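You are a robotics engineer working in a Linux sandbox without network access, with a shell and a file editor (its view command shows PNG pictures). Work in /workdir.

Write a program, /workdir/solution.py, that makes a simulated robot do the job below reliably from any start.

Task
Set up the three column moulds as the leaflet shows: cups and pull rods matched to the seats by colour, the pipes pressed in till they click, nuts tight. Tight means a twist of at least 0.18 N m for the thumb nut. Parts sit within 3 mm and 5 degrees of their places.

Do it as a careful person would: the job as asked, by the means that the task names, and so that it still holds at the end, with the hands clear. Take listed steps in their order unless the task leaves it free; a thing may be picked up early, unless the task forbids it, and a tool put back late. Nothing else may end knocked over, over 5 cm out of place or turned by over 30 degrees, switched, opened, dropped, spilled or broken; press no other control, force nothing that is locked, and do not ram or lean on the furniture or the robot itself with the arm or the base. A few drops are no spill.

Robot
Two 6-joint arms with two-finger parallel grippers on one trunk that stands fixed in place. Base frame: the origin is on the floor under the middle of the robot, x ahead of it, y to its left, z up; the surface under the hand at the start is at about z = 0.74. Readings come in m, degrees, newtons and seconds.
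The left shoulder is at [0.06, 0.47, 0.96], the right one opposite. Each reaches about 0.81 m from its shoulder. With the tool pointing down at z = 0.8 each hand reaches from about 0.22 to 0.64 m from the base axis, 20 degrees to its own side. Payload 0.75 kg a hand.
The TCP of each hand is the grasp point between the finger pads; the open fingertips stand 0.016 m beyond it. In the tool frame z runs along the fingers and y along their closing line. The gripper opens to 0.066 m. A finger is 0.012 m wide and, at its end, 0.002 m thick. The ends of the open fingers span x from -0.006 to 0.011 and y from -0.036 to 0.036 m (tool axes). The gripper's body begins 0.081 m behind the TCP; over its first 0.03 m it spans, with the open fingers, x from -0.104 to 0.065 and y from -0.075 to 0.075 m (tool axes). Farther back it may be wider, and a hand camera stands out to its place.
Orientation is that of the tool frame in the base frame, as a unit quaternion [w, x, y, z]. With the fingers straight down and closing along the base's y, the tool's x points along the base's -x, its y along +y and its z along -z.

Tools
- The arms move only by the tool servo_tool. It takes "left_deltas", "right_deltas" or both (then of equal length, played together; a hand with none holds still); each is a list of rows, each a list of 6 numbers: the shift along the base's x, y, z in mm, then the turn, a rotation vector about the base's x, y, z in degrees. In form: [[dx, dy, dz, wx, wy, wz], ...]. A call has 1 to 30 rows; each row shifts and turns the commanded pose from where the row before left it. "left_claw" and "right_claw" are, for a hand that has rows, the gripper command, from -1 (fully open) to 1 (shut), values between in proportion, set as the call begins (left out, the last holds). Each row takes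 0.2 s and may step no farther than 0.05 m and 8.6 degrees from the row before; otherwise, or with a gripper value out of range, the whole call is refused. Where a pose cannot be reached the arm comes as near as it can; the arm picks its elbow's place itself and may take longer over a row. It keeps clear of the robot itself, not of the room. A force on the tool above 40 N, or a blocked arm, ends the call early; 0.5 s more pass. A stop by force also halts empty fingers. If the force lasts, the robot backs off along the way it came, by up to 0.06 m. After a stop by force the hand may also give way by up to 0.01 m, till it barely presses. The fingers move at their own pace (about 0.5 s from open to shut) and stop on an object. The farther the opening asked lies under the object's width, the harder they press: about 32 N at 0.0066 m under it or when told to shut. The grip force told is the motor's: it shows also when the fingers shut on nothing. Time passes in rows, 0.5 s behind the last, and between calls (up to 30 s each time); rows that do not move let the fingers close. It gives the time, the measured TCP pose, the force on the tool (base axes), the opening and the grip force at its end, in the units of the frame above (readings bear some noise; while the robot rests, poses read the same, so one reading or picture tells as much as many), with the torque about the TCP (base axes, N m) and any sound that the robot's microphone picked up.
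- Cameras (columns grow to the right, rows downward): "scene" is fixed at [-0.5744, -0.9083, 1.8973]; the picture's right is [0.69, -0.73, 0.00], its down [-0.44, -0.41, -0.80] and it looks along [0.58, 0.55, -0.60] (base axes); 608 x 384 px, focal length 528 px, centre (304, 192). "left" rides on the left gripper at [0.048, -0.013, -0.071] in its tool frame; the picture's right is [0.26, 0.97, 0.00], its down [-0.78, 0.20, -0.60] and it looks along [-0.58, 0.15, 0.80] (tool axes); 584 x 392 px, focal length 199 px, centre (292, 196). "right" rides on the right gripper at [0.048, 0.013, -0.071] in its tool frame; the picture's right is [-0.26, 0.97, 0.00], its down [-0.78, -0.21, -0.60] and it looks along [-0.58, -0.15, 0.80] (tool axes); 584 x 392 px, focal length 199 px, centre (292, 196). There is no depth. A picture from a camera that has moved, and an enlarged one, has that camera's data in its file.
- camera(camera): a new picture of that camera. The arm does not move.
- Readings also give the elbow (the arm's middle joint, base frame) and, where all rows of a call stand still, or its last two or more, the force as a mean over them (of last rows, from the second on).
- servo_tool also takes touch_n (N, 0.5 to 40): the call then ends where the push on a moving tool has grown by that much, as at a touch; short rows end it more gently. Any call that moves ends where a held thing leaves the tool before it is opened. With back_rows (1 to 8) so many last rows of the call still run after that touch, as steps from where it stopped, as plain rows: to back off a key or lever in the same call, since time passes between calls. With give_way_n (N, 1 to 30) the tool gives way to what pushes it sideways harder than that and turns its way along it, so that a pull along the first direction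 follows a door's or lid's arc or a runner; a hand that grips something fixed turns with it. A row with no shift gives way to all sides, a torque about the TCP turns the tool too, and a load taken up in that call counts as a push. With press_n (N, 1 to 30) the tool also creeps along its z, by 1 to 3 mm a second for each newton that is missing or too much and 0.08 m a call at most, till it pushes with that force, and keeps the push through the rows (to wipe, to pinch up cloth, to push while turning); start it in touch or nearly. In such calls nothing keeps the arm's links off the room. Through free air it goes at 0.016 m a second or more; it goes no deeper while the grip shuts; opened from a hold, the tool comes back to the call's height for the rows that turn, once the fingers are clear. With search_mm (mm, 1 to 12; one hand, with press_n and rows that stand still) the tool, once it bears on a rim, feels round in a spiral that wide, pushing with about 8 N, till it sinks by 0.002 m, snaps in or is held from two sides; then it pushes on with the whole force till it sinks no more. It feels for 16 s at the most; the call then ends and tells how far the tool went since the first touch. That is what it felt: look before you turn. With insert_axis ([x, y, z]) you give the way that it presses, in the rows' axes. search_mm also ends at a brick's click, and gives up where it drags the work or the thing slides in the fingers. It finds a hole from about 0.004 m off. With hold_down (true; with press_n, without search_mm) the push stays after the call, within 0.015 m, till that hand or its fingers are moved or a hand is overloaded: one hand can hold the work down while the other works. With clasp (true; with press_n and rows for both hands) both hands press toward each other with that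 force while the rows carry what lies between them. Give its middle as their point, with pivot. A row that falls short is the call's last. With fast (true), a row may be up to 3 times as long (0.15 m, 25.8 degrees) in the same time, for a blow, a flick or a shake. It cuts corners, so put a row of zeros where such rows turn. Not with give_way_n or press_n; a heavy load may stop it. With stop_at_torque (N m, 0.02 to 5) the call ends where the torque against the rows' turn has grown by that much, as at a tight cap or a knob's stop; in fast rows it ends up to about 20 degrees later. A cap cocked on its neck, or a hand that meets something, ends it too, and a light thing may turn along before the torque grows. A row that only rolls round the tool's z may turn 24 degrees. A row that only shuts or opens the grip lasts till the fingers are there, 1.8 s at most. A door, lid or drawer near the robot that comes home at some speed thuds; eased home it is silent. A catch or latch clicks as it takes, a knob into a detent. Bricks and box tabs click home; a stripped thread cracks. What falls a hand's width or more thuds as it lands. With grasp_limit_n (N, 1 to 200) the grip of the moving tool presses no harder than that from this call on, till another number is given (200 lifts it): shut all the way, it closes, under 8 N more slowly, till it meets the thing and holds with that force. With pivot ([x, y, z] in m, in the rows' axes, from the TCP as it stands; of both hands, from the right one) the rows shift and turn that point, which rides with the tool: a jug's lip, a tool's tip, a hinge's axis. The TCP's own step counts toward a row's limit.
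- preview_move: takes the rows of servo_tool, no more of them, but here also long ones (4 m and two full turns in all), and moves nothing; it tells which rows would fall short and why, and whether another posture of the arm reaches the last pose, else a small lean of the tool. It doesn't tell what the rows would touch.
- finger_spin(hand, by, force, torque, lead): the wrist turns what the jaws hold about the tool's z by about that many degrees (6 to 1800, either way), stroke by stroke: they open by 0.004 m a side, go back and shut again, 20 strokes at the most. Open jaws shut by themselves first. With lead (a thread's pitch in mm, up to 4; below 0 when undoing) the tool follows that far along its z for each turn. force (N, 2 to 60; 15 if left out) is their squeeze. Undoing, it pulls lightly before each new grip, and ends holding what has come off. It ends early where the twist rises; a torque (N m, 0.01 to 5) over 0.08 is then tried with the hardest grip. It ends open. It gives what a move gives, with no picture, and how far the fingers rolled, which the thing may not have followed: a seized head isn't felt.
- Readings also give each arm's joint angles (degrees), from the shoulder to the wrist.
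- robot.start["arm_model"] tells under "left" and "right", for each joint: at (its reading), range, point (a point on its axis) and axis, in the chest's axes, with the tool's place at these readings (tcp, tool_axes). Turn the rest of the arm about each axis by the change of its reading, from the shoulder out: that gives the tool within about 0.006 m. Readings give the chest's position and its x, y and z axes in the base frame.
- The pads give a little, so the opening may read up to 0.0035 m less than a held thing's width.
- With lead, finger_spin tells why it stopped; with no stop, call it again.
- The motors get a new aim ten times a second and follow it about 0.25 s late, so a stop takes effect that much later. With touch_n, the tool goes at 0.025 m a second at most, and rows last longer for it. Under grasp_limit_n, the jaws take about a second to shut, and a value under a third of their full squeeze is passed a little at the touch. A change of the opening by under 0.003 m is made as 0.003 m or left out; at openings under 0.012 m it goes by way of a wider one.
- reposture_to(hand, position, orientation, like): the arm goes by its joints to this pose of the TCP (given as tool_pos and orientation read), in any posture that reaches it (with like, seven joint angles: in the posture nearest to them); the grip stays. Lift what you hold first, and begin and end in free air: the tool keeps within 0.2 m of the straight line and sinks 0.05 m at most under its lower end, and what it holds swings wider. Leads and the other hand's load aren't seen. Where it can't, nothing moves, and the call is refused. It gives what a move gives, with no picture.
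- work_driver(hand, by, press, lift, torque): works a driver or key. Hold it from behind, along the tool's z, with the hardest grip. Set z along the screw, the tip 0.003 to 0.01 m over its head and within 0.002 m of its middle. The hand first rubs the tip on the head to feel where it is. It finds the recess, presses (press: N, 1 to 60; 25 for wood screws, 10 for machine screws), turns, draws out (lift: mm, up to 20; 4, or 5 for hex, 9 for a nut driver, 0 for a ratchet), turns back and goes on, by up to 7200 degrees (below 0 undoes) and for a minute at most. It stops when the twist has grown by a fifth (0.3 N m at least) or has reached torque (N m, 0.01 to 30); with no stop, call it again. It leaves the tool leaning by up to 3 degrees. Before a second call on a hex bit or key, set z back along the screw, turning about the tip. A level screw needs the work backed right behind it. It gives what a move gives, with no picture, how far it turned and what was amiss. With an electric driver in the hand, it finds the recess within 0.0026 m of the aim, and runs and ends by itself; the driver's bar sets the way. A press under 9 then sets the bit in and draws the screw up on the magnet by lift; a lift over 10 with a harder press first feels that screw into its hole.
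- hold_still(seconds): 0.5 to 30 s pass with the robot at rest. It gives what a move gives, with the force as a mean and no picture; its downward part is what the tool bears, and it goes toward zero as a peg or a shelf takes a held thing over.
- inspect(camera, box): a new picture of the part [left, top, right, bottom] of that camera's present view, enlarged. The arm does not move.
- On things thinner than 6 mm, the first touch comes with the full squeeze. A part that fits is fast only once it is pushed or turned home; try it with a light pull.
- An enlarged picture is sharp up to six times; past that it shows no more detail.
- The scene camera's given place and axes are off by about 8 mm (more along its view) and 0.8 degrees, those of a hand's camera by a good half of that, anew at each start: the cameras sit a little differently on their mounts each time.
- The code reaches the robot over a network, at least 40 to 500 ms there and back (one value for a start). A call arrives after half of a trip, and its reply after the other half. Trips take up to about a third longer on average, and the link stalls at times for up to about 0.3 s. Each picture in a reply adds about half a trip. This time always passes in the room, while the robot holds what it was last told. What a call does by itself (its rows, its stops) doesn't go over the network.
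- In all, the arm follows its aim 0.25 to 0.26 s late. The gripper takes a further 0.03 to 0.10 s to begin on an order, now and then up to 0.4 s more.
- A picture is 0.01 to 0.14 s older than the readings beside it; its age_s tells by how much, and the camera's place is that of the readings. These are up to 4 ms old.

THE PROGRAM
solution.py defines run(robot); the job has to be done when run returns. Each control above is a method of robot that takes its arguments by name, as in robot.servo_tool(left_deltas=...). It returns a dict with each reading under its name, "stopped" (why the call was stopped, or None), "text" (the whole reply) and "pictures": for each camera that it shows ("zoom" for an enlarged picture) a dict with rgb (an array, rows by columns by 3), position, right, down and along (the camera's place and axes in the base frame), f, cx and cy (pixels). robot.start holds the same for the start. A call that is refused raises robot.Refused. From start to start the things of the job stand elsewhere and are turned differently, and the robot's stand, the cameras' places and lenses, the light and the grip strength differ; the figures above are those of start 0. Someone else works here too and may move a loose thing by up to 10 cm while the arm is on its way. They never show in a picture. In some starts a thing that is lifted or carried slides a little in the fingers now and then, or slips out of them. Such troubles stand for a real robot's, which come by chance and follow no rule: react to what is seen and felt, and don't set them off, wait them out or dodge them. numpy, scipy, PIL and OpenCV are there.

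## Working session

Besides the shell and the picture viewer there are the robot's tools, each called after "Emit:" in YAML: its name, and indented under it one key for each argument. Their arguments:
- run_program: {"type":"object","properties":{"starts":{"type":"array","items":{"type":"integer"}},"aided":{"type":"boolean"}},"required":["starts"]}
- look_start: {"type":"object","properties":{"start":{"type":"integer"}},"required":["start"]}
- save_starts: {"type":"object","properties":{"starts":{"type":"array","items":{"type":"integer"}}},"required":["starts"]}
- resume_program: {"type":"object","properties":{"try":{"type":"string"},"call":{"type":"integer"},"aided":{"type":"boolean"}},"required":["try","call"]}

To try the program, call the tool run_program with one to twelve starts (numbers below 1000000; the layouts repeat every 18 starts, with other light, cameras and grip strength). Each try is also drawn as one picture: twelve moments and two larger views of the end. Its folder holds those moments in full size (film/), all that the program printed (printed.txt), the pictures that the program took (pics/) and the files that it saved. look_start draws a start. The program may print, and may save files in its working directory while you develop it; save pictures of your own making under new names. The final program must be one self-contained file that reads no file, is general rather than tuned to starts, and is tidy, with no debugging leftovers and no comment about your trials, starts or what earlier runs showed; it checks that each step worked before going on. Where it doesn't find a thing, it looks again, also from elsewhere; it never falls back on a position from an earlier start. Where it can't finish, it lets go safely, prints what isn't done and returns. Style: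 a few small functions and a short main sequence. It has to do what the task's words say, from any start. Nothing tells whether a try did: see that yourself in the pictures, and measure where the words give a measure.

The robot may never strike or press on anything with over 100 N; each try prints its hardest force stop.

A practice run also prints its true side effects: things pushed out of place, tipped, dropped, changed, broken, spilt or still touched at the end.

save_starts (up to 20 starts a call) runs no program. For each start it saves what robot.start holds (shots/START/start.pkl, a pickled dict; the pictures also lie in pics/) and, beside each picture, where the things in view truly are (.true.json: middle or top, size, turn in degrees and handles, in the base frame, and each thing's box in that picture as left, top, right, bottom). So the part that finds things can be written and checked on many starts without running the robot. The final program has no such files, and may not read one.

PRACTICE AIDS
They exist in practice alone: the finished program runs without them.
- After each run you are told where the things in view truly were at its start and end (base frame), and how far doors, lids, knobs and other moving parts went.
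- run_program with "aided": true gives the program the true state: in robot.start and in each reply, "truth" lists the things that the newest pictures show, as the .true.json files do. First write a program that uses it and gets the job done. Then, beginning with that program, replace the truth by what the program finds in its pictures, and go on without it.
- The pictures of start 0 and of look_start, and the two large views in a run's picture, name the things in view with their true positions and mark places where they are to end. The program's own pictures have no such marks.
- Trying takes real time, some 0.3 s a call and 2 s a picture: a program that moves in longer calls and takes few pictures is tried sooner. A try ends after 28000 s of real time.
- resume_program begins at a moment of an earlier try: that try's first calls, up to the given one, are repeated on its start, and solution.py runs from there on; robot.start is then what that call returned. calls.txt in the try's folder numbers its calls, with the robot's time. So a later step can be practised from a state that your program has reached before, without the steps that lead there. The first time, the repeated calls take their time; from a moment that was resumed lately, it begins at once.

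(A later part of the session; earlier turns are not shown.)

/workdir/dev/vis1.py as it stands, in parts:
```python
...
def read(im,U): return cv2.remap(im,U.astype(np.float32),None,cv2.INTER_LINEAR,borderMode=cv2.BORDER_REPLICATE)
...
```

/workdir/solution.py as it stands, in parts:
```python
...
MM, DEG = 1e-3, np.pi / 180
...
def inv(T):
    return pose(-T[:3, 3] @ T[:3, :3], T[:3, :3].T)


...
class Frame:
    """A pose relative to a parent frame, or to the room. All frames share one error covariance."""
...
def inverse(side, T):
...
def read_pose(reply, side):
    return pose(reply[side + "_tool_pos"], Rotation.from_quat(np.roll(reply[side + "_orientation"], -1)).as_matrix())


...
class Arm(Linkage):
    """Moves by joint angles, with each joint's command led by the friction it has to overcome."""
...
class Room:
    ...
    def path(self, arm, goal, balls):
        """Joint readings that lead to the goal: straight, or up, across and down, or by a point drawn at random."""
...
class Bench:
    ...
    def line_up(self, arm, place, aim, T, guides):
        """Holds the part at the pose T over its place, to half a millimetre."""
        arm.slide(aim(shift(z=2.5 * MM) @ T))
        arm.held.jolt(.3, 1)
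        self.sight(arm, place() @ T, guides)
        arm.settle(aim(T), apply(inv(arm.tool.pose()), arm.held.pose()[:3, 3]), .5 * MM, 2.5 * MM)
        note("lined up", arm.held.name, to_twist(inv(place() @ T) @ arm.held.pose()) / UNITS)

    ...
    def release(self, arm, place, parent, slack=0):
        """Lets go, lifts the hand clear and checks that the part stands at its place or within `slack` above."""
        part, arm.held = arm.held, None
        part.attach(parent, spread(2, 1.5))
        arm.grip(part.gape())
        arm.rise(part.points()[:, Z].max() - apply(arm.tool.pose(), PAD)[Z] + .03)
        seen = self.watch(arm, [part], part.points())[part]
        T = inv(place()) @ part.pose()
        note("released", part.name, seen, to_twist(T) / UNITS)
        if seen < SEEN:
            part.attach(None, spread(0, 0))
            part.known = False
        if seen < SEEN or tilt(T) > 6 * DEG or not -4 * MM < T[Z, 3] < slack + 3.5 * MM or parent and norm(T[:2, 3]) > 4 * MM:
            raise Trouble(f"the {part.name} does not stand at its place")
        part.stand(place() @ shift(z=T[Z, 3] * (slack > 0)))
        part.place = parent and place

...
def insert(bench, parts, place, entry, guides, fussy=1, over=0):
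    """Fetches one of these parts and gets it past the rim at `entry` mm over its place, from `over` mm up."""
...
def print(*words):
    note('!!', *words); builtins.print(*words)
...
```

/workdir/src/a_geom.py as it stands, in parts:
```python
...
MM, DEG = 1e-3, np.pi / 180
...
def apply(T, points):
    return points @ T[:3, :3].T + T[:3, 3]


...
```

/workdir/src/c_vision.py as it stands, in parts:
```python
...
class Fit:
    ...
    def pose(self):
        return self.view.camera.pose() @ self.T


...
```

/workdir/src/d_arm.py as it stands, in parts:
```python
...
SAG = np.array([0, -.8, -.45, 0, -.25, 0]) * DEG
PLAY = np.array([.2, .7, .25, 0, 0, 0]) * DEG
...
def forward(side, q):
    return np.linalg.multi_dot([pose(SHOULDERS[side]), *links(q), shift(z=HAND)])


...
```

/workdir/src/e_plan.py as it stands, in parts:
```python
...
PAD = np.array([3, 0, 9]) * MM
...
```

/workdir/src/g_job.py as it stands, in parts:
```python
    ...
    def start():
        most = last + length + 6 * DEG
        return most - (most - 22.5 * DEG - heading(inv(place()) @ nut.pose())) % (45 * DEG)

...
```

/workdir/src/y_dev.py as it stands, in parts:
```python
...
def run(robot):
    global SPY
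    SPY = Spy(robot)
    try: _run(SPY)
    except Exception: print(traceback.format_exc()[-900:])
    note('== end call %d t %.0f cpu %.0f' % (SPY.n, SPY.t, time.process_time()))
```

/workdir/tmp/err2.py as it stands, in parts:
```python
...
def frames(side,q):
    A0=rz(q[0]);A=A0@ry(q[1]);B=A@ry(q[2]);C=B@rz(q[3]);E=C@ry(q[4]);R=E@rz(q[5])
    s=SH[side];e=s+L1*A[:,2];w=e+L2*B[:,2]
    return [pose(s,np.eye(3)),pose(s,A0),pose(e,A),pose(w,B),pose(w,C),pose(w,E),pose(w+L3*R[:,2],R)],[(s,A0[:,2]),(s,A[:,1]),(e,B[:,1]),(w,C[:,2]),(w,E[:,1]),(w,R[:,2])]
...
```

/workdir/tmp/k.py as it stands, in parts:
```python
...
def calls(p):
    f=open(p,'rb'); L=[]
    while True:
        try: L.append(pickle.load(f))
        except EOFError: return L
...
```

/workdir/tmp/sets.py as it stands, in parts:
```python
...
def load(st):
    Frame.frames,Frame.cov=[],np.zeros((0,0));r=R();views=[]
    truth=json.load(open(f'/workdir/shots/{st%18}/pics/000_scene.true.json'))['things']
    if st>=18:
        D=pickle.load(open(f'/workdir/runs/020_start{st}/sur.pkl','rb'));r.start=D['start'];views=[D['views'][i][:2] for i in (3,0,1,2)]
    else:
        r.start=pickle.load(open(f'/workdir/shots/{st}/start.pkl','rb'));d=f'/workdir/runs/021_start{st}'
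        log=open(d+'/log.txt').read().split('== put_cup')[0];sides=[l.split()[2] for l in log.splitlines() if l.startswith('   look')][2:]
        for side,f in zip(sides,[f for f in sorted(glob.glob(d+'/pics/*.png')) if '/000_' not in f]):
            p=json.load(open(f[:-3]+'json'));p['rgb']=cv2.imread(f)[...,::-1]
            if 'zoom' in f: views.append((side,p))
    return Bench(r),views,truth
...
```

View /workdir/tmp/b.png

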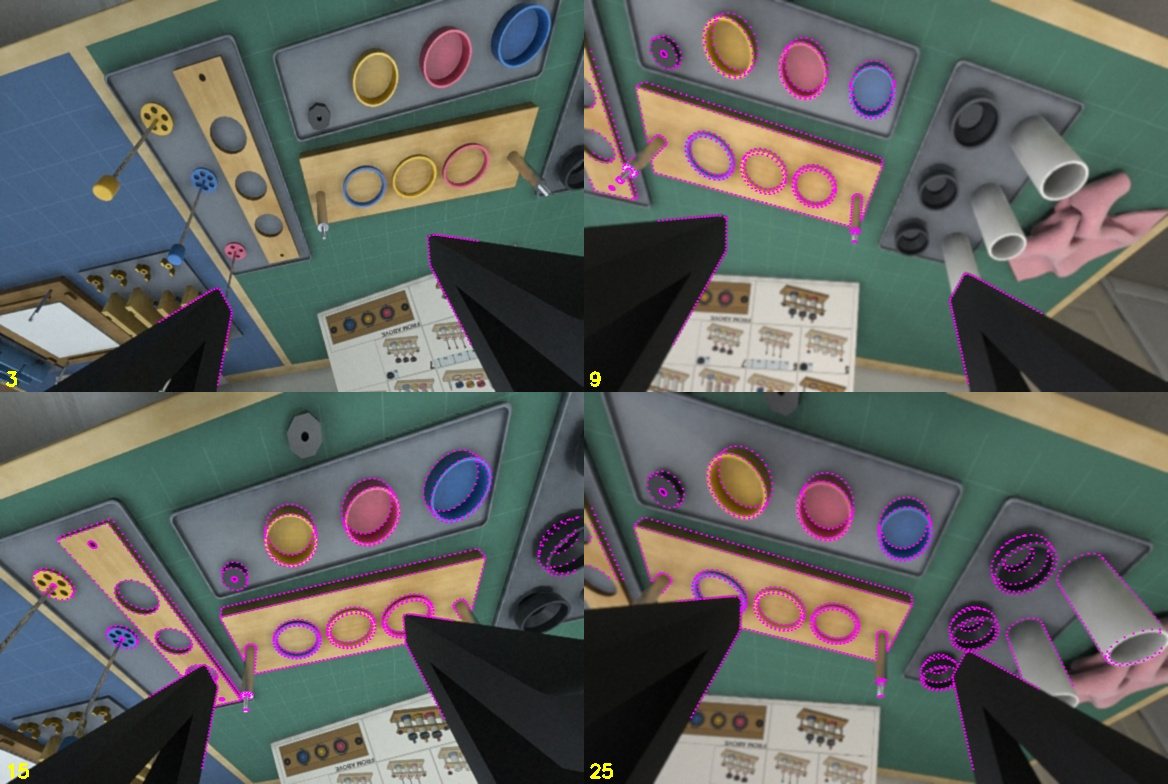

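View /workdir/tmp/a.png

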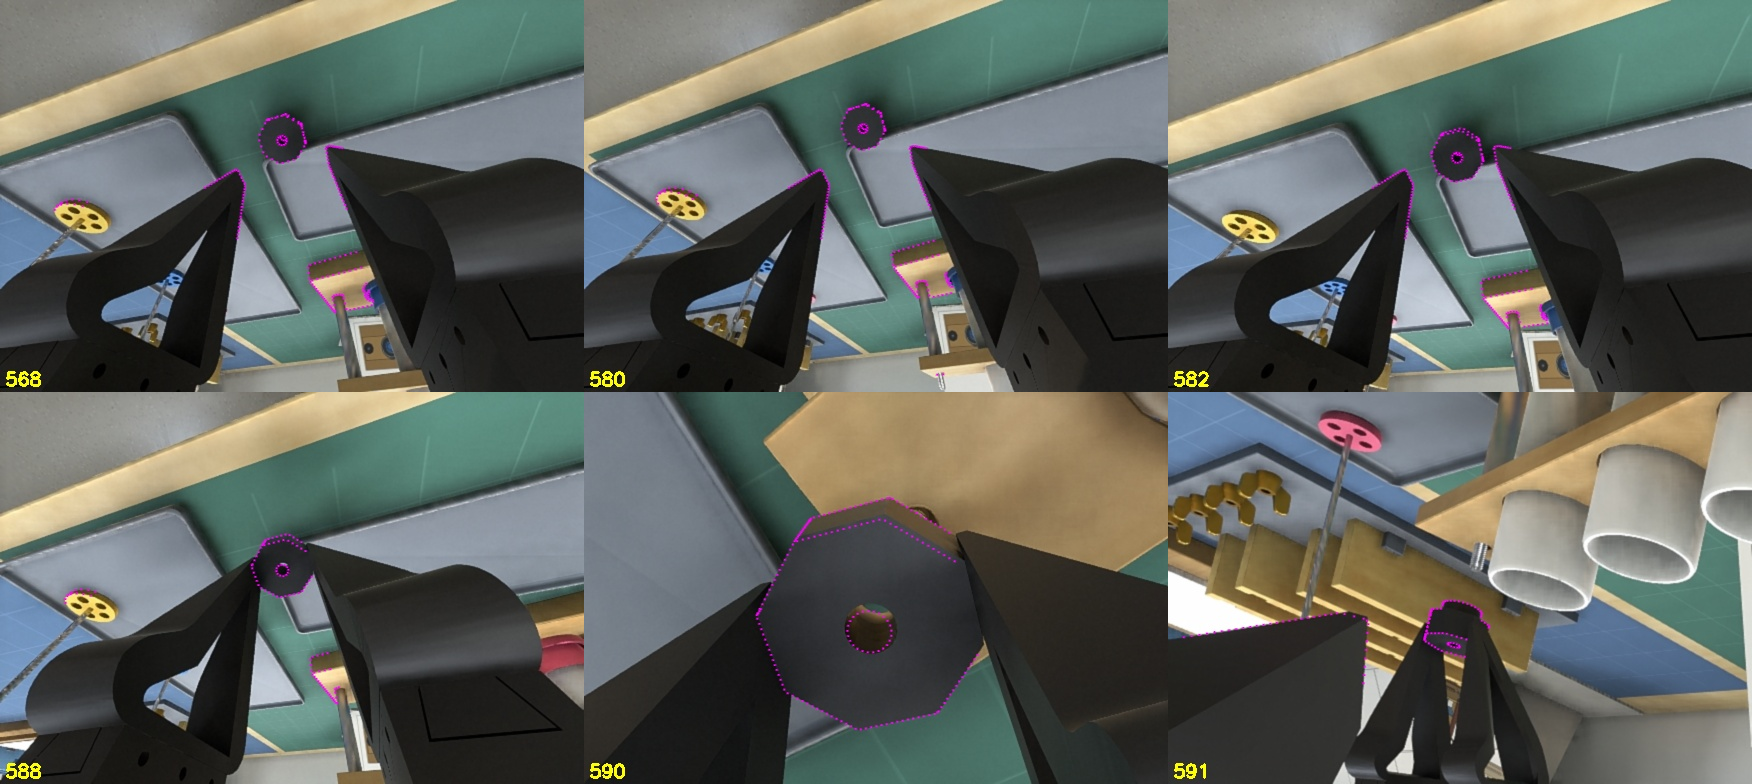

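```bash
cd /workdir; cat > tmp/jd.py <<'E'
import sys,pickle,numpy as np
sys.path.insert(0,'/workdir'); import solution as S
from solution import *
def load(run):
    L=[];f=open(f'/workdir/runs/{run}/calls.pkl','rb')
    while 1:
        try:L.append(pickle.load(f))
        except EOFError:return L
if __name__=='__main__':
    L=load(sys.argv[1]);a,b=map(int,sys.argv[2:4]); np.set_printoptions(precision=2,floatmode='fixed',sign=' ')
    last={}
    for c in L:
        if c['name']!='servo_tool':continue
        s=c['side'];q=inverse(s,read_pose(c['r'],s))
        if a<=c['n']<=b: print(c['n'],s[0],len(c['k'][s+'_deltas']),'dc',(c['cmd']-last[s][0])/DEG,'dq',(q-last[s][1])/DEG,'off',(c['cmd']-q)/DEG,'q',(q/DEG).round().astype(int),'z%.1f'%(c['r'][s+'_tool_pos'][2]*1000))
        last[s]=c['cmd'],q
E
python3 tmp/jd.py 022_start3 311 336 | sed 's/  */ /g' | head -30; head -5 runs/022_start3/calls.txt; ls runs/022_start3/pics | head -8
```

```text
311 r 28 dc [ 2.09 18.27 -55.36 22.34 -4.09 168.96] dq [ 1.65 16.49 -53.75 22.35 -4.59 167.85] off [ 0.44 0.42 -2.49 -0.02 0.36 0.77] q [ 45 67 21 10 69 151] z912.0
314 r 10 dc [-0.81 -1.51 4.51 1.72 -4.14 -1.06] dq [-0.03 0.39 1.39 1.71 -3.20 -0.16] off [-0.34 -1.47 0.63 -0.01 -0.58 -0.14] q [ 45 67 23 11 65 151] z903.8
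317 r 8 dc [-0.03 0.08 0.31 0.04 -0.35 -0.12] dq [-0.01 0.13 1.71 0.07 -1.21 -0.19] off [-0.36 -1.53 -0.76 -0.03 0.28 -0.07] q [ 45 67 24 11 64 151] z892.6
318 r 8 dc [ 0.00 -0.06 -0.37 -0.00 -0.07 -0.02] dq [-0.16 -0.35 -1.59 -0.00 1.11 -0.07] off [-0.19 -1.24 0.46 -0.03 -0.90 -0.01] q [ 45 67 23 11 65 151] z905.7
319 r 11 dc [ 0.03 1.26 0.56 -0.00 -0.03 -0.01] dq [-0.05 0.45 2.57 0.25 -1.68 -0.36] off [-0.11 -0.43 -1.56 -0.29 0.75 0.34] q [ 45 67 25 12 64 150] z885.9
320 r 11 dc [ 0.31 -1.32 -0.42 -0.00 -0.05 -0.01] dq [ 0.10 0.29 -1.54 -0.21 1.71 0.26] off [ 0.10 -2.04 -0.43 -0.08 -1.00 0.08] q [ 45 68 24 11 65 150] z890.3
321 r 8 dc [-0.24 -0.03 0.55 -0.00 -0.03 -0.01] dq [ 0.03 -0.08 -0.55 -0.11 0.05 0.05] off [-0.16 -1.98 0.67 0.03 -1.09 0.02] q [ 45 67 23 11 65 151] z894.8
322 r 6 dc [ 0.04 0.48 -0.87 -0.25 0.68 -0.02] dq [-0.08 -0.21 0.06 0.10 -0.41 -0.20] off [-0.04 -1.29 -0.26 -0.32 0.00 0.20] q [ 45 67 23 11 65 150] z897.5
323 r 5 dc [-0.05 -0.13 0.03 0.23 -0.01 -0.20] dq [ 0.01 -0.08 0.55 -0.14 -0.48 0.21] off [-0.10 -1.33 -0.77 0.05 0.47 -0.21] q [ 45 67 24 11 64 151] z895.4
324 r 9 dc [ 0.09 -0.41 3.18 0.17 -3.02 -0.36] dq [-0.02 -0.84 2.42 0.28 -2.41 -0.20] off [ 0.01 -0.90 -0.02 -0.06 -0.14 -0.37] q [ 45 66 26 11 62 150] z892.6
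325 r 8 dc [ 0.09 1.39 -3.18 -0.19 2.75 0.67] dq [ 0.00 0.29 -2.39 -0.25 2.80 0.43] off [ 0.09 0.20 -0.80 0.00 -0.18 -0.13] q [ 45 67 24 11 65 151] z901.1
328 r 9 dc [-0.07 0.56 -0.23 0.13 0.94 -0.10] dq [-0.01 0.91 -0.21 0.06 0.36 -0.07] off [ 0.03 -0.15 -0.83 0.08 0.39 -0.15] q [ 45 67 24 11 65 151] z891.5
329 r 9 dc [-0.02 -0.31 -0.48 -0.00 -0.01 -0.00] dq [-0.03 -0.27 -1.14 -0.09 1.05 0.00] off [ 0.03 -0.19 -0.17 0.17 -0.67 -0.15] q [ 45 67 23 11 66 151] z900.7
330 r 9 dc [ 0.12 0.29 0.53 -0.00 -0.02 -0.00] dq [-0.02 0.37 0.85 0.30 -0.50 -0.28] off [ 0.17 -0.27 -0.49 -0.14 -0.18 0.12] q [ 45 68 23 11 66 150] z891.7
331 r 10 dc [ 0.07 -0.96 -0.48 -0.00 -0.01 -0.00] dq [ 0.01 0.15 -1.98 -0.21 0.67 -0.00] off [ 0.23 -1.37 1.01 0.07 -0.87 0.12] q [ 45 68 21 11 66 150] z902.1
332 r 8 dc [ 0.00 -0.47 0.54 -0.00 -0.02 -0.00] dq [ 0.08 -0.28 2.21 -0.12 -1.12 0.21] off [ 0.15 -1.56 -0.66 0.19 0.23 -0.10] q [ 45 67 24 11 65 151] z892.1
333 r 9 dc [-0.29 -0.02 -0.46 -0.00 -0.02 -0.00] dq [-0.07 -0.26 -1.54 0.24 0.98 -0.25] off [-0.07 -1.32 0.42 -0.06 -0.77 0.15] q [ 45 67 22 11 66 150] z904.2
334 r 10 dc [ 0.09 0.89 0.53 -0.00 -0.01 -0.00] dq [ 0.15 0.44 2.01 -0.09 -0.46 0.17] off [-0.13 -0.87 -1.06 0.03 -0.33 -0.02] q [ 45 68 24 11 66 151] z886.4
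335 r 8 dc [-0.22 2.78 -3.04 -0.09 1.46 0.20] dq [-0.18 1.37 -2.75 0.25 1.72 -0.01] off [-0.18 0.54 -1.35 -0.31 -0.58 0.19] q [ 45 69 21 12 68 151] z886.6
336 r 8 dc [-0.12 0.66 -0.73 0.33 0.44 -0.27] dq [-0.07 0.84 -1.63 0.16 1.04 -0.17] off [-0.22 0.36 -0.45 -0.14 -1.18 0.10] q [ 45 70 20 12 69 150] z886.4
1 3.0 s servo_tool
2 5.2 s servo_tool
3 5.6 s inspect
4 19.2 s servo_tool
5 19.6 s inspect
000_left.json
000_left.png
000_right.json
000_right.png
000_scene.json
000_scene.png
004_zoom.json
004_zoom.png
```

```bash
cd /workdir; cat > tmp/jd2.py <<'E'
from jd import *
import collections
L=load(sys.argv[1]);a,b=map(int,sys.argv[2:4]); np.set_printoptions(precision=2,floatmode='fixed',sign=' ')
C=collections.Counter()
for c in L:
    for k,v in c['r'].items():
        if not k.startswith(('left_','right_','chest')) and k not in('t','text','truth') and v: C[k[:150]]+=1
print(C)
for c in L:
    if c['name']=='servo_tool' and a<=c['n']<=b:
        s=c['side'];print(c['n'],np.sum(c['k'][s+'_deltas'],0),[ (k,v) for k,v in c['r'].items() if not k.startswith(('left_','right_','chest')) and k not in('t','text','truth') and v], c['r'][s+'_joint angles'])
print(L[318]['r']['text'][:1500])
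E
cd tmp; python3 jd2.py 022_start3 314 323 | cut -c1-600 | head -50
```

```text
Counter({"left joints allow a turn about the tool's z of": 235, "right joints allow a turn about the tool's z of": 196, 'heard': 3})
314 [ 4.55  1.43 -0.64  2.40 -0.14 -0.88] [("right joints allow a turn about the tool's z of", [20.0, -320.0])] [44.9, 55.9, 0.0, 33.6, 11.2, 65.6, 150.8]
317 [ 0.47 -1.44 -5.77 -0.27  0.20 -0.04] [("right joints allow a turn about the tool's z of", [20.0, -320.0])] [44.9, 55.9, 0.0, 35.7, 11.4, 64.1, 150.5]
318 [ 1.79  0.26  5.30  0.35 -0.43  0.01] [("right joints allow a turn about the tool's z of", [20.0, -320.0])] [44.7, 55.5, 0.0, 34.1, 11.4, 65.2, 150.4]
319 [ -2.77  -2.38 -24.32  -1.60   1.59  -0.03] [("right joints allow a turn about the tool's z of", [20.0, -320.0])] [44.7, 55.9, 0.0, 36.6, 11.6, 63.5, 150.1]
320 [-0.30  4.88 24.22  1.42 -1.55  0.28] [("right joints allow a turn about the tool's z of", [20.0, -320.0])] [44.8, 56.1, 0.0, 35.3, 11.3, 65.1, 150.4]
321 [ 2.22 -2.51 -0.09  0.05 -0.09 -0.39] [("right joints allow a turn about the tool's z of", [20.0, -320.0])] [44.8, 56.0, 0.0, 34.9, 11.3, 65.1, 150.4]
322 [ 0.71 -0.23 -0.27 -0.18 -0.16  0.04] [("right joints allow a turn about the tool's z of", [20.0, -320.0])] [44.8, 56.0, 0.0, 34.5, 11.2, 64.9, 150.4]
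323 [-0.41 -0.20 -0.19 -0.09  0.09  0.10] [("right joints allow a turn about the tool's z of", [20.0, -320.0])] [44.8, 55.9, 0.0, 35.1, 11.2, 64.4, 150.4]
t: 682.5
left_tool_pos: [0.3146, 0.1562, 1.0516]
left_orientation: [0.337, 0.352, 0.855, -0.178]
left_force: [-0.2, 0.2, -0.9]
left_torque: [-0.01, 0.03, -0.01]
left_opening: 0.0659
left_gripper_force: 0.0
left_joint angles: [51.3, -16.5, 0.0, 120.3, -1.4, 31.4, 7.4]
left_elbow: [0.0421, 0.492, 1.2651]
right_tool_pos: [0.506, 0.0213, 0.8859]
right_orientation: [-0.123, 0.79, 0.569, 0.191]
right_force: [3.3, 3.8, 3.7]
right_torque: [-0.22, -0.09, 0.03]
right_opening: 0.0259
right_gripper_force: 33.5
right_joint angles: [44.7, 55.9, 0.0, 36.6, 11.6, 63.5, 150.1]
right_elbow: [0.2599, -0.2721, 1.0789]
right joints allow a turn about the tool's z of: [20.0, -320.0]
chest position: [-0.0002, -0.0001, 0.9601]
chest axes: [[1.0, 0.0, 0.0001], [0.0, 1.0, 0.0], [-0.0001, 0.0, 1.0]]
```

```bash
cd /workdir; cat > tmp/jd3.py <<'E'
from jd import *
from scipy.optimize import least_squares
import matplotlib; matplotlib.use('Agg'); import matplotlib.pyplot as plt
def series(run,side):
    L=[c for c in load(run) if c['name']=='servo_tool' and c['side']==side]
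    st=pickle.load(open(f'/workdir/shots/{int(run.split("start")[1])%18}/start.pkl','rb'))
    p=np.array(st[side+'_tool_pos'],float); R=Rotation.from_quat([0,1,0,0]); out=[]
    for c in L:
        if c['r']['stopped']: break
        for row in c['k'][side+'_deltas']:
            p=p+np.array(row[:3])*MM; R=Rotation.from_rotvec(np.array(row[3:])*DEG)*R
        out.append((c['n'],c['r']['t'],pose(p,R.as_matrix()),read_pose(c['r'],side),len(c['k'][side+'_deltas'])))
    def res(d): return np.array([inverse(side,pose(d)@C)-inverse(side,M) for _,_,C,M,_ in out])/DEG
    d=least_squares(lambda x:(res(x[:3]*MM)-x[3:]).ravel(),np.zeros(9),loss='soft_l1',f_scale=.3).x
    return out,res(d[:3]*MM),d
if __name__=='__main__':
    np.set_printoptions(precision=2,floatmode='fixed',sign=' ')
    out,r,d=series(sys.argv[1],sys.argv[2]);print(d)
    for (n,t,C,M,k),e in zip(out,r):
        if int(sys.argv[3])<=n<=int(sys.argv[4]): print(n,k,'cmd',inverse(sys.argv[2],pose(d[:3]*MM)@C)[[1,2,4]]/DEG,'q',inverse(sys.argv[2],M)[[1,2,4]]/DEG,'off',e,'cart',(C-M)[:3,3]/MM+d[:3])
E
cd tmp; python3 -c "import matplotlib" 2>&1 | tail -1; sed -i '/matplotlib/d' jd3.py; python3 jd3.py 022_start3 right 300 338 | sed 's/  */ /g' | head -50
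```

```text
ModuleNotFoundError: No module named 'matplotlib'
[ 2.47 0.72 8.16 -0.10 -1.08 -0.39 -0.03 0.09 0.22]
300 10 cmd [ 48.71 74.55 74.48] q [ 49.78 73.90 74.50] off [ 0.19 -1.07 0.66 -0.30 -0.02 0.59] cart [-0.91 -0.31 5.90]
302 11 cmd [ 50.99 75.59 71.56] q [ 51.96 75.32 71.58] off [ 0.18 -0.97 0.28 -0.30 -0.02 0.49] cart [ 0.88 1.30 6.38]
304 7 cmd [ 50.92 75.59 71.08] q [ 51.99 75.47 71.06] off [ 0.09 -1.07 0.11 -0.22 0.02 0.37] cart [ 1.96 1.79 7.64]
305 10 cmd [ 53.15 74.73 69.61] q [ 54.17 75.21 69.51] off [-0.34 -1.02 -0.48 -0.11 0.10 0.24] cart [ 6.33 2.04 9.16]
306 6 cmd [ 53.13 74.89 69.12] q [ 54.31 74.93 68.81] off [-0.30 -1.18 -0.04 -0.23 0.31 0.18] cart [ 4.35 -0.08 9.34]
307 7 cmd [ 53.13 74.89 69.51] q [ 54.24 75.09 68.85] off [-0.30 -1.11 -0.20 -0.28 0.67 0.10] cart [ 4.25 -0.55 9.66]
308 3 cmd [ 53.13 74.89 69.51] q [ 54.34 75.00 69.12] off [-0.29 -1.21 -0.11 -0.09 0.40 0.10] cart [ 4.15 0.45 9.76]
309 5 cmd [ 47.84 74.42 73.86] q [ 50.11 75.05 73.16] off [-0.11 -2.27 -0.63 -0.26 0.70 -0.23] cart [ 6.75 3.92 19.77]
311 28 cmd [ 65.97 19.67 68.93] q [ 66.59 21.30 68.58] off [ 0.21 -0.62 -1.63 0.43 0.36 0.31] cart [-0.07 5.41 17.79]
314 10 cmd [ 64.90 22.57 65.30] q [ 66.98 22.69 65.37] off [-0.33 -2.08 -0.12 0.41 -0.07 0.17] cart [ 3.48 -0.17 25.34]
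317 8 cmd [ 64.96 23.45 64.72] q [ 67.11 24.39 64.16] off [-0.43 -2.15 -0.94 0.38 0.56 0.14] cart [ 4.95 -0.21 30.78]
318 8 cmd [ 64.94 22.65 65.01] q [ 66.77 22.80 65.27] off [-0.36 -1.83 -0.15 0.36 -0.26 0.17] cart [ 4.24 -0.25 22.98]
319 11 cmd [ 66.28 24.04 64.52] q [ 67.21 25.37 63.59] off [-0.27 -0.93 -1.33 0.09 0.93 0.50] cart [ 3.67 -0.03 18.46]
320 11 cmd [ 65.03 22.43 65.25] q [ 67.50 23.83 65.30] off [-0.03 -2.47 -1.40 0.11 -0.05 0.47] cart [ 4.67 4.65 38.28]
321 8 cmd [ 64.67 23.17 64.76] q [ 67.42 23.28 65.35] off [-0.32 -2.75 -0.11 0.17 -0.59 0.46] cart [ 5.69 0.94 33.69]
322 6 cmd [ 64.86 22.82 64.94] q [ 67.21 23.33 64.94] off [-0.24 -2.35 -0.52 -0.15 -0.00 0.64] cart [ 4.90 0.21 30.72]
323 5 cmd [ 64.86 22.82 65.08] q [ 67.12 23.88 64.46] off [-0.26 -2.26 -1.06 0.02 0.62 0.35] cart [ 4.29 0.41 32.63]
324 9 cmd [ 64.37 25.92 62.36] q [ 66.28 26.31 62.05] off [-0.15 -1.91 -0.38 -0.05 0.32 0.04] cart [ 2.84 0.21 24.35]
325 8 cmd [ 65.79 22.68 65.15] q [ 66.57 23.91 64.84] off [-0.07 -0.78 -1.24 0.01 0.31 0.29] cart [ 2.98 2.00 16.91]
328 9 cmd [ 66.47 22.50 66.07] q [ 67.48 23.71 65.20] off [-0.12 -1.01 -1.21 0.09 0.87 0.18] cart [ 2.16 0.85 18.57]
329 9 cmd [ 66.25 21.42 66.55] q [ 67.20 22.57 66.25] off [-0.12 -0.96 -1.15 0.22 0.30 0.11] cart [ 2.88 1.93 18.54]
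330 9 cmd [ 66.57 22.45 66.20] q [ 67.57 23.42 65.75] off [ 0.03 -1.00 -0.97 0.02 0.45 0.27] cart [ 1.53 2.21 17.49]
331 10 cmd [ 65.68 21.47 66.38] q [ 67.72 21.44 66.43] off [ 0.11 -2.03 0.03 0.14 -0.05 0.37] cart [ 0.01 2.32 23.63]
332 8 cmd [ 65.01 23.05 65.98] q [ 67.44 23.65 65.31] off [ 0.04 -2.43 -0.60 0.29 0.67 0.23] cart [ 0.24 2.46 31.43]
333 9 cmd [ 65.00 22.22 66.29] q [ 67.18 22.11 66.29] off [-0.21 -2.18 0.11 0.16 0.00 0.43] cart [ 2.41 -0.37 24.65]
334 10 cmd [ 65.93 23.56 65.89] q [ 67.61 24.12 65.83] off [-0.26 -1.68 -0.56 0.21 0.07 0.33] cart [ 4.18 0.85 23.20]
335 8 cmd [ 68.47 20.16 67.23] q [ 68.98 21.37 67.55] off [-0.38 -0.51 -1.21 -0.10 -0.32 0.52] cart [ 7.40 0.46 14.28]
336 8 cmd [ 69.09 19.49 67.64] q [ 69.82 19.74 68.58] off [-0.43 -0.72 -0.25 0.07 -0.95 0.43] cart [ 7.01 -0.09 11.34]
337 3 cmd [ 69.09 19.49 67.64] q [ 70.25 20.31 66.87] off [-0.34 -1.16 -0.82 0.10 0.77 0.35] cart [ 3.61 -1.19 17.94]
338 13 cmd [ 72.45 5.57 77.43] q [ 73.60 6.22 77.38] off [-0.23 -1.15 -0.65 0.04 0.05 0.73] cart [ 3.25 -0.42 17.63]
```

```bash
cd /workdir; cat runs/022_start3/pics/004_zoom.json | head -c 700; echo; ls runs/022_start3/pics | grep png | sed -n 1,14p | tr '\n' ' '; python3 - <<'E'
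import pickle,sys
sys.path.insert(0,'/workdir/tmp')
from jd import load
L=load('022_start3')
print([ (c['n'],c['name']) for c in L[:12]])
print(L[2]['r'].keys(), L[2]['k'])
st=pickle.load(open('/workdir/shots/3/start.pkl','rb')); print(st.keys()); print({k:v for k,v in st['pictures']['left'].items() if k!='rgb'})
print(L[2]['r']['truth'][:2])
E
cat runs/022_start3/pics/000_left.json | head -c 700; cat tmp/mock.py
```

```text
{"position": [0.2458, -0.1091, 1.1951], "right": [0.242, 0.9676, 0.0734], "down": [0.5843, -0.2058, 0.785], "along": [0.7746, -0.147, -0.6152], "f": 318.0, "cx": 324.8, "cy": 313.6, "age_s": 0.015}
000_left.png 000_right.png 000_scene.png 004_zoom.png 007_zoom.png 009_right.png 012_zoom.png 015_left.png 018_right.png 020_right.png 029_right.png 032_zoom.png 033_zoom.png 035_zoom.png [(1, 'servo_tool'), (2, 'servo_tool'), (3, 'inspect'), (4, 'servo_tool'), (5, 'inspect'), (6, 'servo_tool'), (7, 'camera'), (8, 'servo_tool'), (9, 'inspect'), (10, 'servo_tool'), (11, 'camera'), (12, 'servo_tool')]
dict_keys(['stopped', 'text', '1.60 times; it has an f, cx and cy of its own', 'truth']) {'camera': 'right', 'box': [89, 0, 454, 245]}
dict_keys(['stopped', 'text', 't', 'left_tool_pos', 'left_orientation', 'left_force', 'left_torque', 'left_opening', 'left_gripper_force', 'left_joint angles', 'left_elbow', 'right_tool_pos', 'right_orientation', 'right_force', 'right_torque', 'right_opening', 'right_gripper_force', 'right_joint angles', 'right_elbow', 'chest position', 'chest axes', 'pictures', 'arm_model'])
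{'position': array([0.3, 0.1, 1.1]), 'right': array([-0.3,  1. ,  0. ]), 'down': array([0.8, 0.2, 0.6]), 'along': array([ 0.6,  0.2, -0.8]), 'f': 198.7, 'cx': 292.0, 'cy': 196.0, 'age_s': 0.028}
[{'name': 'column mould base', 'centre': [0.523, -0.119, 0.803], 'size': [0.31, 0.11, 0.127], 'yaw': -84.0, 'tilt': 0, 'foot_top_z': [0.74, 0.867]}, {'name': 'pink base cup', 'centre': [0.35, -0.079, 0.756], 'size': [0.051, 0.051, 0.024], 'yaw': 104.0, 'tilt': 0, 'foot_top_z': [0.744, 0.768]}]
{"position": [0.3412, 0.1406, 1.0513], "right": [-0.2533, 0.9672, 0.0198], "down": [0.7858, 0.1937, 0.5874], "along": [0.5643, 0.1644, -0.8091], "f": 198.7, "cx": 292.0, "cy": 196.0, "age_s": 0.028}# kinematic mock: no vision, no contact. Catches code errors and planning failures.
import sys,json,pickle,time,os
os.makedirs('/workdir/tmp/m%s'%sys.argv[1],exist_ok=True);os.chdir('/workdir/tmp/m%s'%sys.argv[1]);exec(open('/workdir/solution.py').read())
class Mock:
    Refused=RuntimeError
    def __init__(s,st):
        s.start=pickle.load(open(f'/workdir/shots/{st}/start.pkl','rb'));s.t=0;s.n=0
        s.T={k:forward(k,inverse(k,read_pose(s.start,k))+SAG) for k in SHOULDERS};s.o=dict(left=.066,right=.066)
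    def servo_tool(s,**k):
        r=dict(stopped=None,text='',heard='snap' if s.n%9 else '');s.n+=1
        for side in SHOULDERS:
            for row in k.get(side+'_deltas',[]):
                assert norm(row[:3])<50 and norm(row[3:])<8.6
                T=s.T[side];s.T[side]=pose(T[:3,3]+np.array(row[:3])*MM,from_twist(np.r_[0,0,0,np.array(row[3:])*DEG])[:3,:3]@T[:3,:3]);s.t+=.2
            b=SPY.bench;arm=b.arms[side=='right'];q=inverse(side,s.T[side])-SAG
            q-=np.clip(arm.command-SAG-arm.goal,-PLAY,PLAY) if hasattr(arm,'goal') else 0
            T=forward(side,q);near=min(b.parts,key=lambda p:norm(apply(p.pose(),[0,0,p.grip_height])-T[:3,3])-.07*(p.kind=='brace' and not p.place))
            if side+'_deltas' in k and ((q<LOWEST-.05)|(q>HIGHEST+.05)).any(): OUT[-1]=OUT[-1].rstrip('!')+'!'
            if side+'_claw' in k:
                assert -1<=k[side+'_claw']<=1
                s.o[side]=(1-k[side+'_claw'])/2*.066 or near.width-MM
            tq=-.5*(near.kind=='nut' and near.place is not None and (inv(near.place())@near.pose())[Z,3]<.3*MM)*T[:3,Z]
            r.update({side+'_tool_pos':T[:3,3],side+'_orientation':np.roll(Rotation.from_matrix(T[:3,:3]).as_quat(),1),side+'_opening':s.o[side],side+'_force':[0,0,0],side+'_torque':tq.tolist(),side+'_gripper_force':30})
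        s.t+=.7;r['t']=s.t;return r
class F: quality=.8;count=100;merit=lambda:.8
class V: pass
def look(self,arm,first=(),points=None,picture=None):
    SPY.bench=self;v=V();v.fits={p:F for p in self.parts if p.known};SPY.r.t+=1;return v
Bench.look=look
def spot(view,part,lying):
    for t in THINGS:
        if t['name'].split()[-1]==part.kind and (part.colour not in SEAT_X or part.colour in t['name']):
            THINGS.remove(t);part.put(None,true_pose(t),spread(1,1));part.known=True;return
    if part.kind=='rod': part.put(None,shift(.6,-.4,TRAY),spread(1,1));part.known=True
_release=Bench.release
def release(self,arm,place,parent,slack=0):
    p=arm.held;T=inv(place())@p.pose();p.put(None,place()@shift(z=slack)@turn(Z,heading(T)),spread(1,1));_release(self,arm,place,parent,slack)
Bench.release=release
_path=Room.path
def path(self,arm,goal,balls):
    P=_path(self,arm,goal,balls);g=min(self.clearance(arm,arm.true_pose(q),q,balls) for a,b in zip([arm.q]+P,P) for q in np.linspace(a,b,20))
    if g<.004: OUT.append('GAP%.0f(%.0f,%.0f)'%tuple(1000*x for x in (g,self.clearance(arm,arm.true_pose(arm.q),arm.q,balls),self.clearance(arm,arm.true_pose(goal),goal,balls))))
    return P
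Room.path=path
_note=note
def note(*w):
    if w[0]=='fetch': OUT.append('%s:%s%s(%.0f)'%(w[1].split()[-1][:2],w[3] and '%s%.0f'%(w[3][0][0],w[3][1]),'R'*bool(w[4]),w[2]))
    if w[0]=='strokes': OUT.append('[%s%.0f/%.0f(%.0f)]'%(w[2][0],w[3],w[4],w[1]))
    _note(*w)
for st in map(int,sys.argv[1:]):
    Frame.frames,Frame.cov=[],np.zeros((0,0));t0=time.time();OUT=['']
    THINGS=json.load(open(f'/workdir/shots/{st%18}/pics/000_scene.true.json'))['things']
    m=Mock(st);run(m);builtins.print(st,' '.join(OUT),'t%.0f cpu%.0f'%(m.t,time.time()-t0))
```

```bash
cd /workdir; cp -r src tmp/src_v3; cat > tmp/replay.py <<'E'
# replays a run with its own solution.py; writes trace.pkl (estimator-level events) for tmp/shadow.py
import sys,os,json,glob,pickle,tempfile
run_=sys.argv[1]; D=f'/workdir/runs/{run_}'
src=open(D+'/solution.py').read()
os.chdir(tempfile.mkdtemp()); exec(src)
from PIL import Image
def loadpic(p):
    d=json.load(open(p[:-4]+'.json')); d={k:np.array(v) if isinstance(v,list) else v for k,v in d.items()}; d['rgb']=np.array(Image.open(p).convert('RGB')); d['path']=p; return d
CALLS=[];f=open(D+'/calls.pkl','rb')
while 1:
    try:CALLS.append(pickle.load(f))
    except EOFError:break
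PICS=sorted((p for p in glob.glob(D+'/pics/*.png') if int(os.path.basename(p).split('_')[0])>0),key=lambda p:int(os.path.basename(p).split('_')[0]))
class Replay:
    Refused=RuntimeError
    def __init__(s):
        st=int(run_.split('start')[1])
        s.start=pickle.load(open(D+'/start.pkl' if os.path.exists(D+'/start.pkl') else f'/workdir/shots/{st}/start.pkl','rb'))
        for k in ('left','right'): s.start['pictures'][k]=loadpic(D+f'/pics/000_{k}.png')
        s.i=0;s.p=0
    def __getattr__(s,name):
        def call(**k):
            c=CALLS[s.i];s.i+=1
            assert c['name']==name,(c['n'],name)
            if name=='servo_tool':
                key=[x for x in k if x.endswith('deltas')][0]
                assert abs(np.sum(k[key],0)-np.sum(c['k'][key],0)).max()<.3,('diverged',c['n'])
            r=dict(c['r'])
            if name in('camera','inspect'): r['pictures']={k['camera'] if name=='camera' else 'zoom':loadpic(PICS[s.p])};s.p+=1
            return r
        return call
cv2.imwrite=lambda *a:0
TR=[];depth=[0];fixes={}
def ref(x):
    if isinstance(x,Frame): return ('F',Frame.frames.index(x))
    if isinstance(x,Linkage): return ('A',x.side)
    if isinstance(x,(list,tuple)): return [ref(y) for y in x]
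    if isinstance(x,dict) and 'rgb' in x: return ('P',x['path'])
    return x
shots=[]
def traced(cls,name):
    f=getattr(cls,name)
    def g(self,*a,**k):
        top=not depth[0]
        if top:
            for i,fr in enumerate(Frame.frames):
                if i in fixes and fr.fix is not fixes[i]: TR.append(dict(op='fix',i=i,T=inv(fixes[i])@fr.fix))
            b=SPY.bench
            e=dict(op=name,self=ref(self) if not isinstance(self,Bench) else None,a=ref(a),k={x:ref(y) for x,y in k.items()},n=SPY.n,
                   known=[getattr(fr,'known',0) for fr in Frame.frames],held={x.side:ref(x.held) for x in b.arms} if b else {})
            shots.clear()
        depth[0]+=1
        try: return f(self,*a,**k)
        finally:
            depth[0]-=1
            if top:
                e['pics']=list(shots);TR.append(e);fixes.update({i:fr.fix for i,fr in enumerate(Frame.frames)})
    setattr(cls,name,g)
for n in('put','attach','loosen','stand'): traced(Frame,n)
traced(Linkage,'sense');traced(Bench,'look');traced(Bench,'watch')
_ph=Arm.photograph
def ph(self,points=None):
    p=_ph(self,points);shots.append((self.side,p['path']));return p
Arm.photograph=ph
_spot=spot
def spot(view,part,*a):
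    depth[0]+=1
    try:_spot(view,part,*a)
    finally:depth[0]-=1
    TR.append(dict(op='spot',self=ref(part),a=list(a),found=part.known,T=part.pose(),n=SPY.n));fixes.update({i:fr.fix for i,fr in enumerate(Frame.frames)})
_n2=note
def note(*w):
    if w[0] in('lined up','released','in hand','lowered','nut at') or w[0].startswith('=='):
        b=SPY.bench
        TR.append(dict(op='note',w=w,n=SPY.n,truth=SPY.truth,poses=[p.pose() for p in b.parts],held=[ref(a.held) for a in b.arms if a.held]))
    _n2(*w)
MOVES=[];_fol=Arm.follow
def fol(self,path,*a,**k):
    q0,c0=self.q,self.command; who=sys._getframe(1).f_code.co_name
    _fol(self,path,*a,**k)
    MOVES.append(dict(n=SPY.n,who=who,side=self.side,q0=q0,c0=c0,goal=path[-1],q=self.q,k=k,held=self.held and self.held.kind,sent=CALLS[SPY.n-1]['cmd']))
Arm.follow=fol
run(Replay())
pickle.dump(TR,open(D+'/trace.pkl','wb'));pickle.dump(MOVES,open(D+'/moves.pkl','wb'))
builtins.print(run_,'replayed',SPY.n,'of',len(CALLS))
E
for s in 1 3; do python3 tmp/replay.py 022_start$s 2>&1 | tail -4 | cut -c1-200 & done; wait
```

```text
Trying again: a pipe does not click
Trying again: a pipe does not click
Not finished: giving up - not in place: brace, collar, collar, collar, pipe, pipe, pink rod, yellow rod, blue rod, nut, nut
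022_start1 replayed 226 of 226
  File "<string>", line 918, in <genexpr>
KeyError: <__main__.Part object at 0x7f050847a7b0>

022_start3 replayed 595 of 595
```

```bash
cd /workdir; for s in 13 0; do python3 tmp/replay.py 022_start$s 2>&1 | tail -1 | cut -c1-200 & done; wait
cat > tmp/mv.py <<'E'
from jd import *
np.set_printoptions(precision=2,floatmode='fixed',sign=' ')
R=[]
for run in sys.argv[1:]:
    for m in pickle.load(open(f'/workdir/runs/{run}/moves.pkl','rb')):
        if m['k'].get('touching'): continue
        s=m['side'];P=lambda q:apply(forward(s,q),PAD)/MM
        want,miss=P(m['goal'])-P(m['q0']),P(m['q'])-P(m['goal'])
        kind=m['who']+('W' if m['who']=='settle' and abs((m['goal']-m['q0'])[:3]).max()<1e-9 else '')+('' if m['k'].get('gently',True) else 'F')
        R.append((run,kind,want,miss,m['q0'][2]/DEG,(m['sent']-m['c0'])/DEG,(m['goal']-m['q0'])/DEG,(m['q']-m['goal'])/DEG))
def show(name,L):
    if L: M=np.array([r[3] for r in L]);print('%-38s n%4d  xy rms %.2f  z mean %5.2f sd %.2f  min %.1f max %.1f'%(name,len(L),np.sqrt((M[:,:2]**2).sum(1).mean()),M[:,2].mean(),M[:,2].std(),M[:,2].min(),M[:,2].max()),np.array([r[7] for r in L]).std(0))
for k in sorted({r[1] for r in R}):
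    for lo,hi in((0,35),(35,60),(60,180)):
        L=[r for r in R if r[1]==k and lo<r[4]<=hi]
        if k in('settle','slide'):
            show(f'{k} q2 {lo}-{hi} down',[r for r in L if r[2][2]<-1.5]);show(f'{k} q2 {lo}-{hi} level',[r for r in L if abs(r[2][2])<=1.5]);show(f'{k} q2 {lo}-{hi} up',[r for r in L if r[2][2]>1.5])
        else: show(f'{k} q2 {lo}-{hi}',L)
E
cd tmp; python3 mv.py 022_start{0,1,3,13}
```

```text
022_start13 replayed 1047 of 1047
022_start0 replayed 185 of 185
parkF q2 0-35                          n   1  xy rms 4.10  z mean 14.23 sd 0.00  min 14.2 max 14.2 [ 0.00  0.00  0.00  0.00  0.00  0.00]
parkF q2 35-60                         n  18  xy rms 2.18  z mean 11.50 sd 1.65  min 8.7 max 14.3 [ 0.55  0.28  0.37  0.51  0.38  0.61]
parkF q2 60-180                        n  11  xy rms 1.84  z mean  2.88 sd 3.33  min -1.1 max 10.7 [ 1.01  0.34  0.46  2.01  0.85  2.12]
settle q2 0-35 down                    n  14  xy rms 1.60  z mean -1.90 sd 4.01  min -9.9 max 3.1 [ 0.07  0.25  0.44  0.21  0.37  0.24]
settle q2 0-35 up                      n   8  xy rms 1.85  z mean  2.90 sd 5.71  min -5.6 max 10.0 [ 0.04  0.40  0.58  0.10  0.37  0.18]
settle q2 35-60 down                   n  58  xy rms 1.27  z mean -0.06 sd 1.59  min -3.8 max 3.9 [ 0.11  0.20  0.38  0.23  0.34  0.27]
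settle q2 35-60 level                  n  15  xy rms 1.68  z mean -0.54 sd 1.47  min -3.7 max 2.7 [ 0.13  0.25  0.45  0.18  0.39  0.22]
settle q2 35-60 up                     n  29  xy rms 1.47  z mean -0.24 sd 1.72  min -2.9 max 4.6 [ 0.11  0.15  0.45  0.18  0.44  0.25]
settle q2 60-180 down                  n  17  xy rms 1.20  z mean -0.33 sd 1.12  min -2.1 max 1.9 [ 0.11  0.15  0.24  0.29  0.27  0.37]
settle q2 60-180 level                 n   7  xy rms 1.70  z mean -0.47 sd 1.33  min -3.5 max 0.9 [ 0.12  0.18  0.28  0.13  0.20  0.22]
settle q2 60-180 up                    n   5  xy rms 1.50  z mean  0.78 sd 1.04  min -0.2 max 2.1 [ 0.06  0.18  0.24  0.06  0.14  0.17]
settleW q2 0-35                        n  30  xy rms 0.75  z mean -0.23 sd 0.88  min -2.0 max 2.7 [ 0.04  0.13  0.29  0.20  0.35  0.13]
settleW q2 35-60                       n 239  xy rms 0.89  z mean -0.07 sd 0.93  min -4.7 max 6.5 [ 0.05  0.13  0.24  0.20  0.28  0.16]
settleW q2 60-180                      n  49  xy rms 1.33  z mean -0.35 sd 0.75  min -2.8 max 1.1 [ 0.05  0.15  0.27  0.22  0.29  0.17]
slide q2 0-35 down                     n  17  xy rms 2.08  z mean -0.62 sd 3.20  min -6.6 max 5.5 [ 0.16  0.29  0.66  0.28  0.50  0.35]
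slide q2 0-35 up                       n  10  xy rms 1.78  z mean  1.58 sd 5.50  min -5.5 max 14.1 [ 0.03  0.41  0.82  0.10  0.52  0.15]
slide q2 35-60 down                    n  65  xy rms 1.76  z mean -0.12 sd 2.09  min -4.9 max 4.7 [ 0.12  0.36  0.69  0.22  0.48  0.32]
slide q2 35-60 up                      n  73  xy rms 1.26  z mean -0.24 sd 1.72  min -5.0 max 4.8 [ 0.06  0.26  0.57  0.18  0.43  0.27]
slide q2 60-180 down                   n  52  xy rms 1.78  z mean -0.41 sd 1.31  min -3.7 max 3.3 [ 0.13  0.27  0.43  0.29  0.37  0.40]
slide q2 60-180 up                     n  10  xy rms 1.33  z mean -0.75 sd 1.53  min -2.9 max 1.6 [ 0.04  0.11  0.34  0.18  0.32  0.30]
slideF q2 0-35                         n   1  xy rms 0.79  z mean  0.50 sd 0.00  min 0.5 max 0.5 [ 0.00  0.00  0.00  0.00  0.00  0.00]
slideF q2 35-60                        n  15  xy rms 0.88  z mean -3.09 sd 1.20  min -4.8 max -1.2 [ 0.03  0.18  0.34  0.16  0.25  0.33]
slideF q2 60-180                       n  25  xy rms 1.31  z mean -1.49 sd 1.58  min -4.0 max 1.3 [ 0.04  0.26  0.24  0.20  0.24  0.35]
tighten q2 35-60                       n  73  xy rms 1.16  z mean  0.23 sd 0.66  min -2.2 max 2.4 [ 0.10  0.17  0.28  0.28  0.27  0.31]
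tighten q2 60-180                      n  24  xy rms 0.88  z mean  0.52 sd 0.71  min -0.6 max 2.0 [ 0.06  0.13  0.25  0.09  0.26  0.28]
travelF q2 0-35                        n  13  xy rms 3.17  z mean  4.36 sd 4.39  min -2.2 max 13.4 [ 0.22  0.67  0.94  0.41  0.92  0.46]
travelF q2 35-60                       n  43  xy rms 2.64  z mean  3.14 sd 4.14  min -5.5 max 11.9 [ 0.29  0.82  1.19  0.67  0.89  0.82]
travelF q2 60-180                      n  69  xy rms 2.77  z mean -4.17 sd 4.88  min -12.4 max 8.7 [ 0.28  0.57  1.01  0.62  0.79  0.59]
```

```bash
cd /workdir/tmp; cat > mv2.py <<'E'
from jd import *
np.set_printoptions(precision=2,floatmode='fixed',sign=' ')
for lo,hi in((0,35),(35,60),(60,180)):
  for run in sys.argv[1:]+['all']:
    A=[];B=[]
    for r in (sys.argv[1:] if run=='all' else [run]):
      for m in pickle.load(open(f'/workdir/runs/{r}/moves.pkl','rb')):
        if m['k'].get('touching') or m['who'] not in('settle','slide') or not lo<m['q0'][2]/DEG<=hi: continue
        s=m['side'];P=lambda q:apply(forward(s,q),PAD)/MM
        want=P(m['goal'])-P(m['q0'])
        if abs(want[2])>15 or abs((m['goal']-m['q0'])[:3]).max()<1e-9: continue
        Jz=np.array([(P(m['q0']+e*1e-6)-P(m['q0']))[2]*1e6 for e in np.eye(6)])
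        s0=m['c0']-m['q0']-SAG; s1=m['sent']-m['goal']-SAG; sc=np.clip(s0,-PLAY,PLAY)
        A.append([want[2],Jz[1]*(s1-sc)[1],Jz[2]*(s1-sc)[2],Jz@(sc-s0),1]);B.append((P(m['q'])-P(m['q0']))[2])
    A,B=np.array(A),np.array(B)
    if len(B)>9:
        x=np.linalg.lstsq(A,B,rcond=None)[0];print(lo,run,len(B),'want,slack1,slack2,book,1',x,'res %.2f'%(B-A@x).std(),'raw %.2f'%(B-A[:,0]).std(),A.std(0))
E
python3 mv2.py 022_start{0,1,3,13}
```

```text
0 022_start3 16 want,slack1,slack2,book,1 [ 1.19  0.24  1.67  0.36 -0.70] res 4.22 raw 5.93 [ 7.52  8.28  1.77  2.21  0.00]
0 022_start13 13 want,slack1,slack2,book,1 [ 0.91  0.07  0.76 -1.83  1.68] res 3.28 raw 3.46 [ 5.69  8.64  1.77  0.69  0.00]
0 all 30 want,slack1,slack2,book,1 [ 1.05  0.23  1.61 -0.25  0.26] res 4.17 raw 4.94 [ 6.72  8.43  1.76  1.87  0.00]
35 022_start1 11 want,slack1,slack2,book,1 [ 0.73  0.13  0.11 -0.47 -1.11] res 1.00 raw 1.46 [ 3.94  5.34  0.81  1.21  0.00]
35 022_start3 17 want,slack1,slack2,book,1 [ 1.02 -0.07 -0.17  0.05  0.53] res 1.12 raw 1.20 [ 4.11  7.21  1.58  1.89  0.00]
35 022_start13 99 want,slack1,slack2,book,1 [ 0.92  0.06  0.38 -0.13 -0.34] res 1.58 raw 1.69 [ 5.10  8.64  2.42  2.09  0.00]
35 all 134 want,slack1,slack2,book,1 [ 0.93  0.05  0.32 -0.13 -0.32] res 1.54 raw 1.62 [ 5.28  8.23  2.21  1.97  0.00]
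60 022_start3 15 want,slack1,slack2,book,1 [ 0.98  0.16 -0.01 -0.63 -0.03] res 0.91 raw 1.10 [ 5.60  5.13  1.35  0.62  0.00]
60 022_start13 17 want,slack1,slack2,book,1 [ 0.95  0.06  0.43 -0.25 -0.80] res 0.95 raw 1.02 [ 4.53  2.77  1.12  0.83  0.00]
60 all 40 want,slack1,slack2,book,1 [ 0.93  0.14  0.01 -0.00 -0.50] res 1.17 raw 1.26 [ 5.07  3.99  1.14  0.75  0.00]
```

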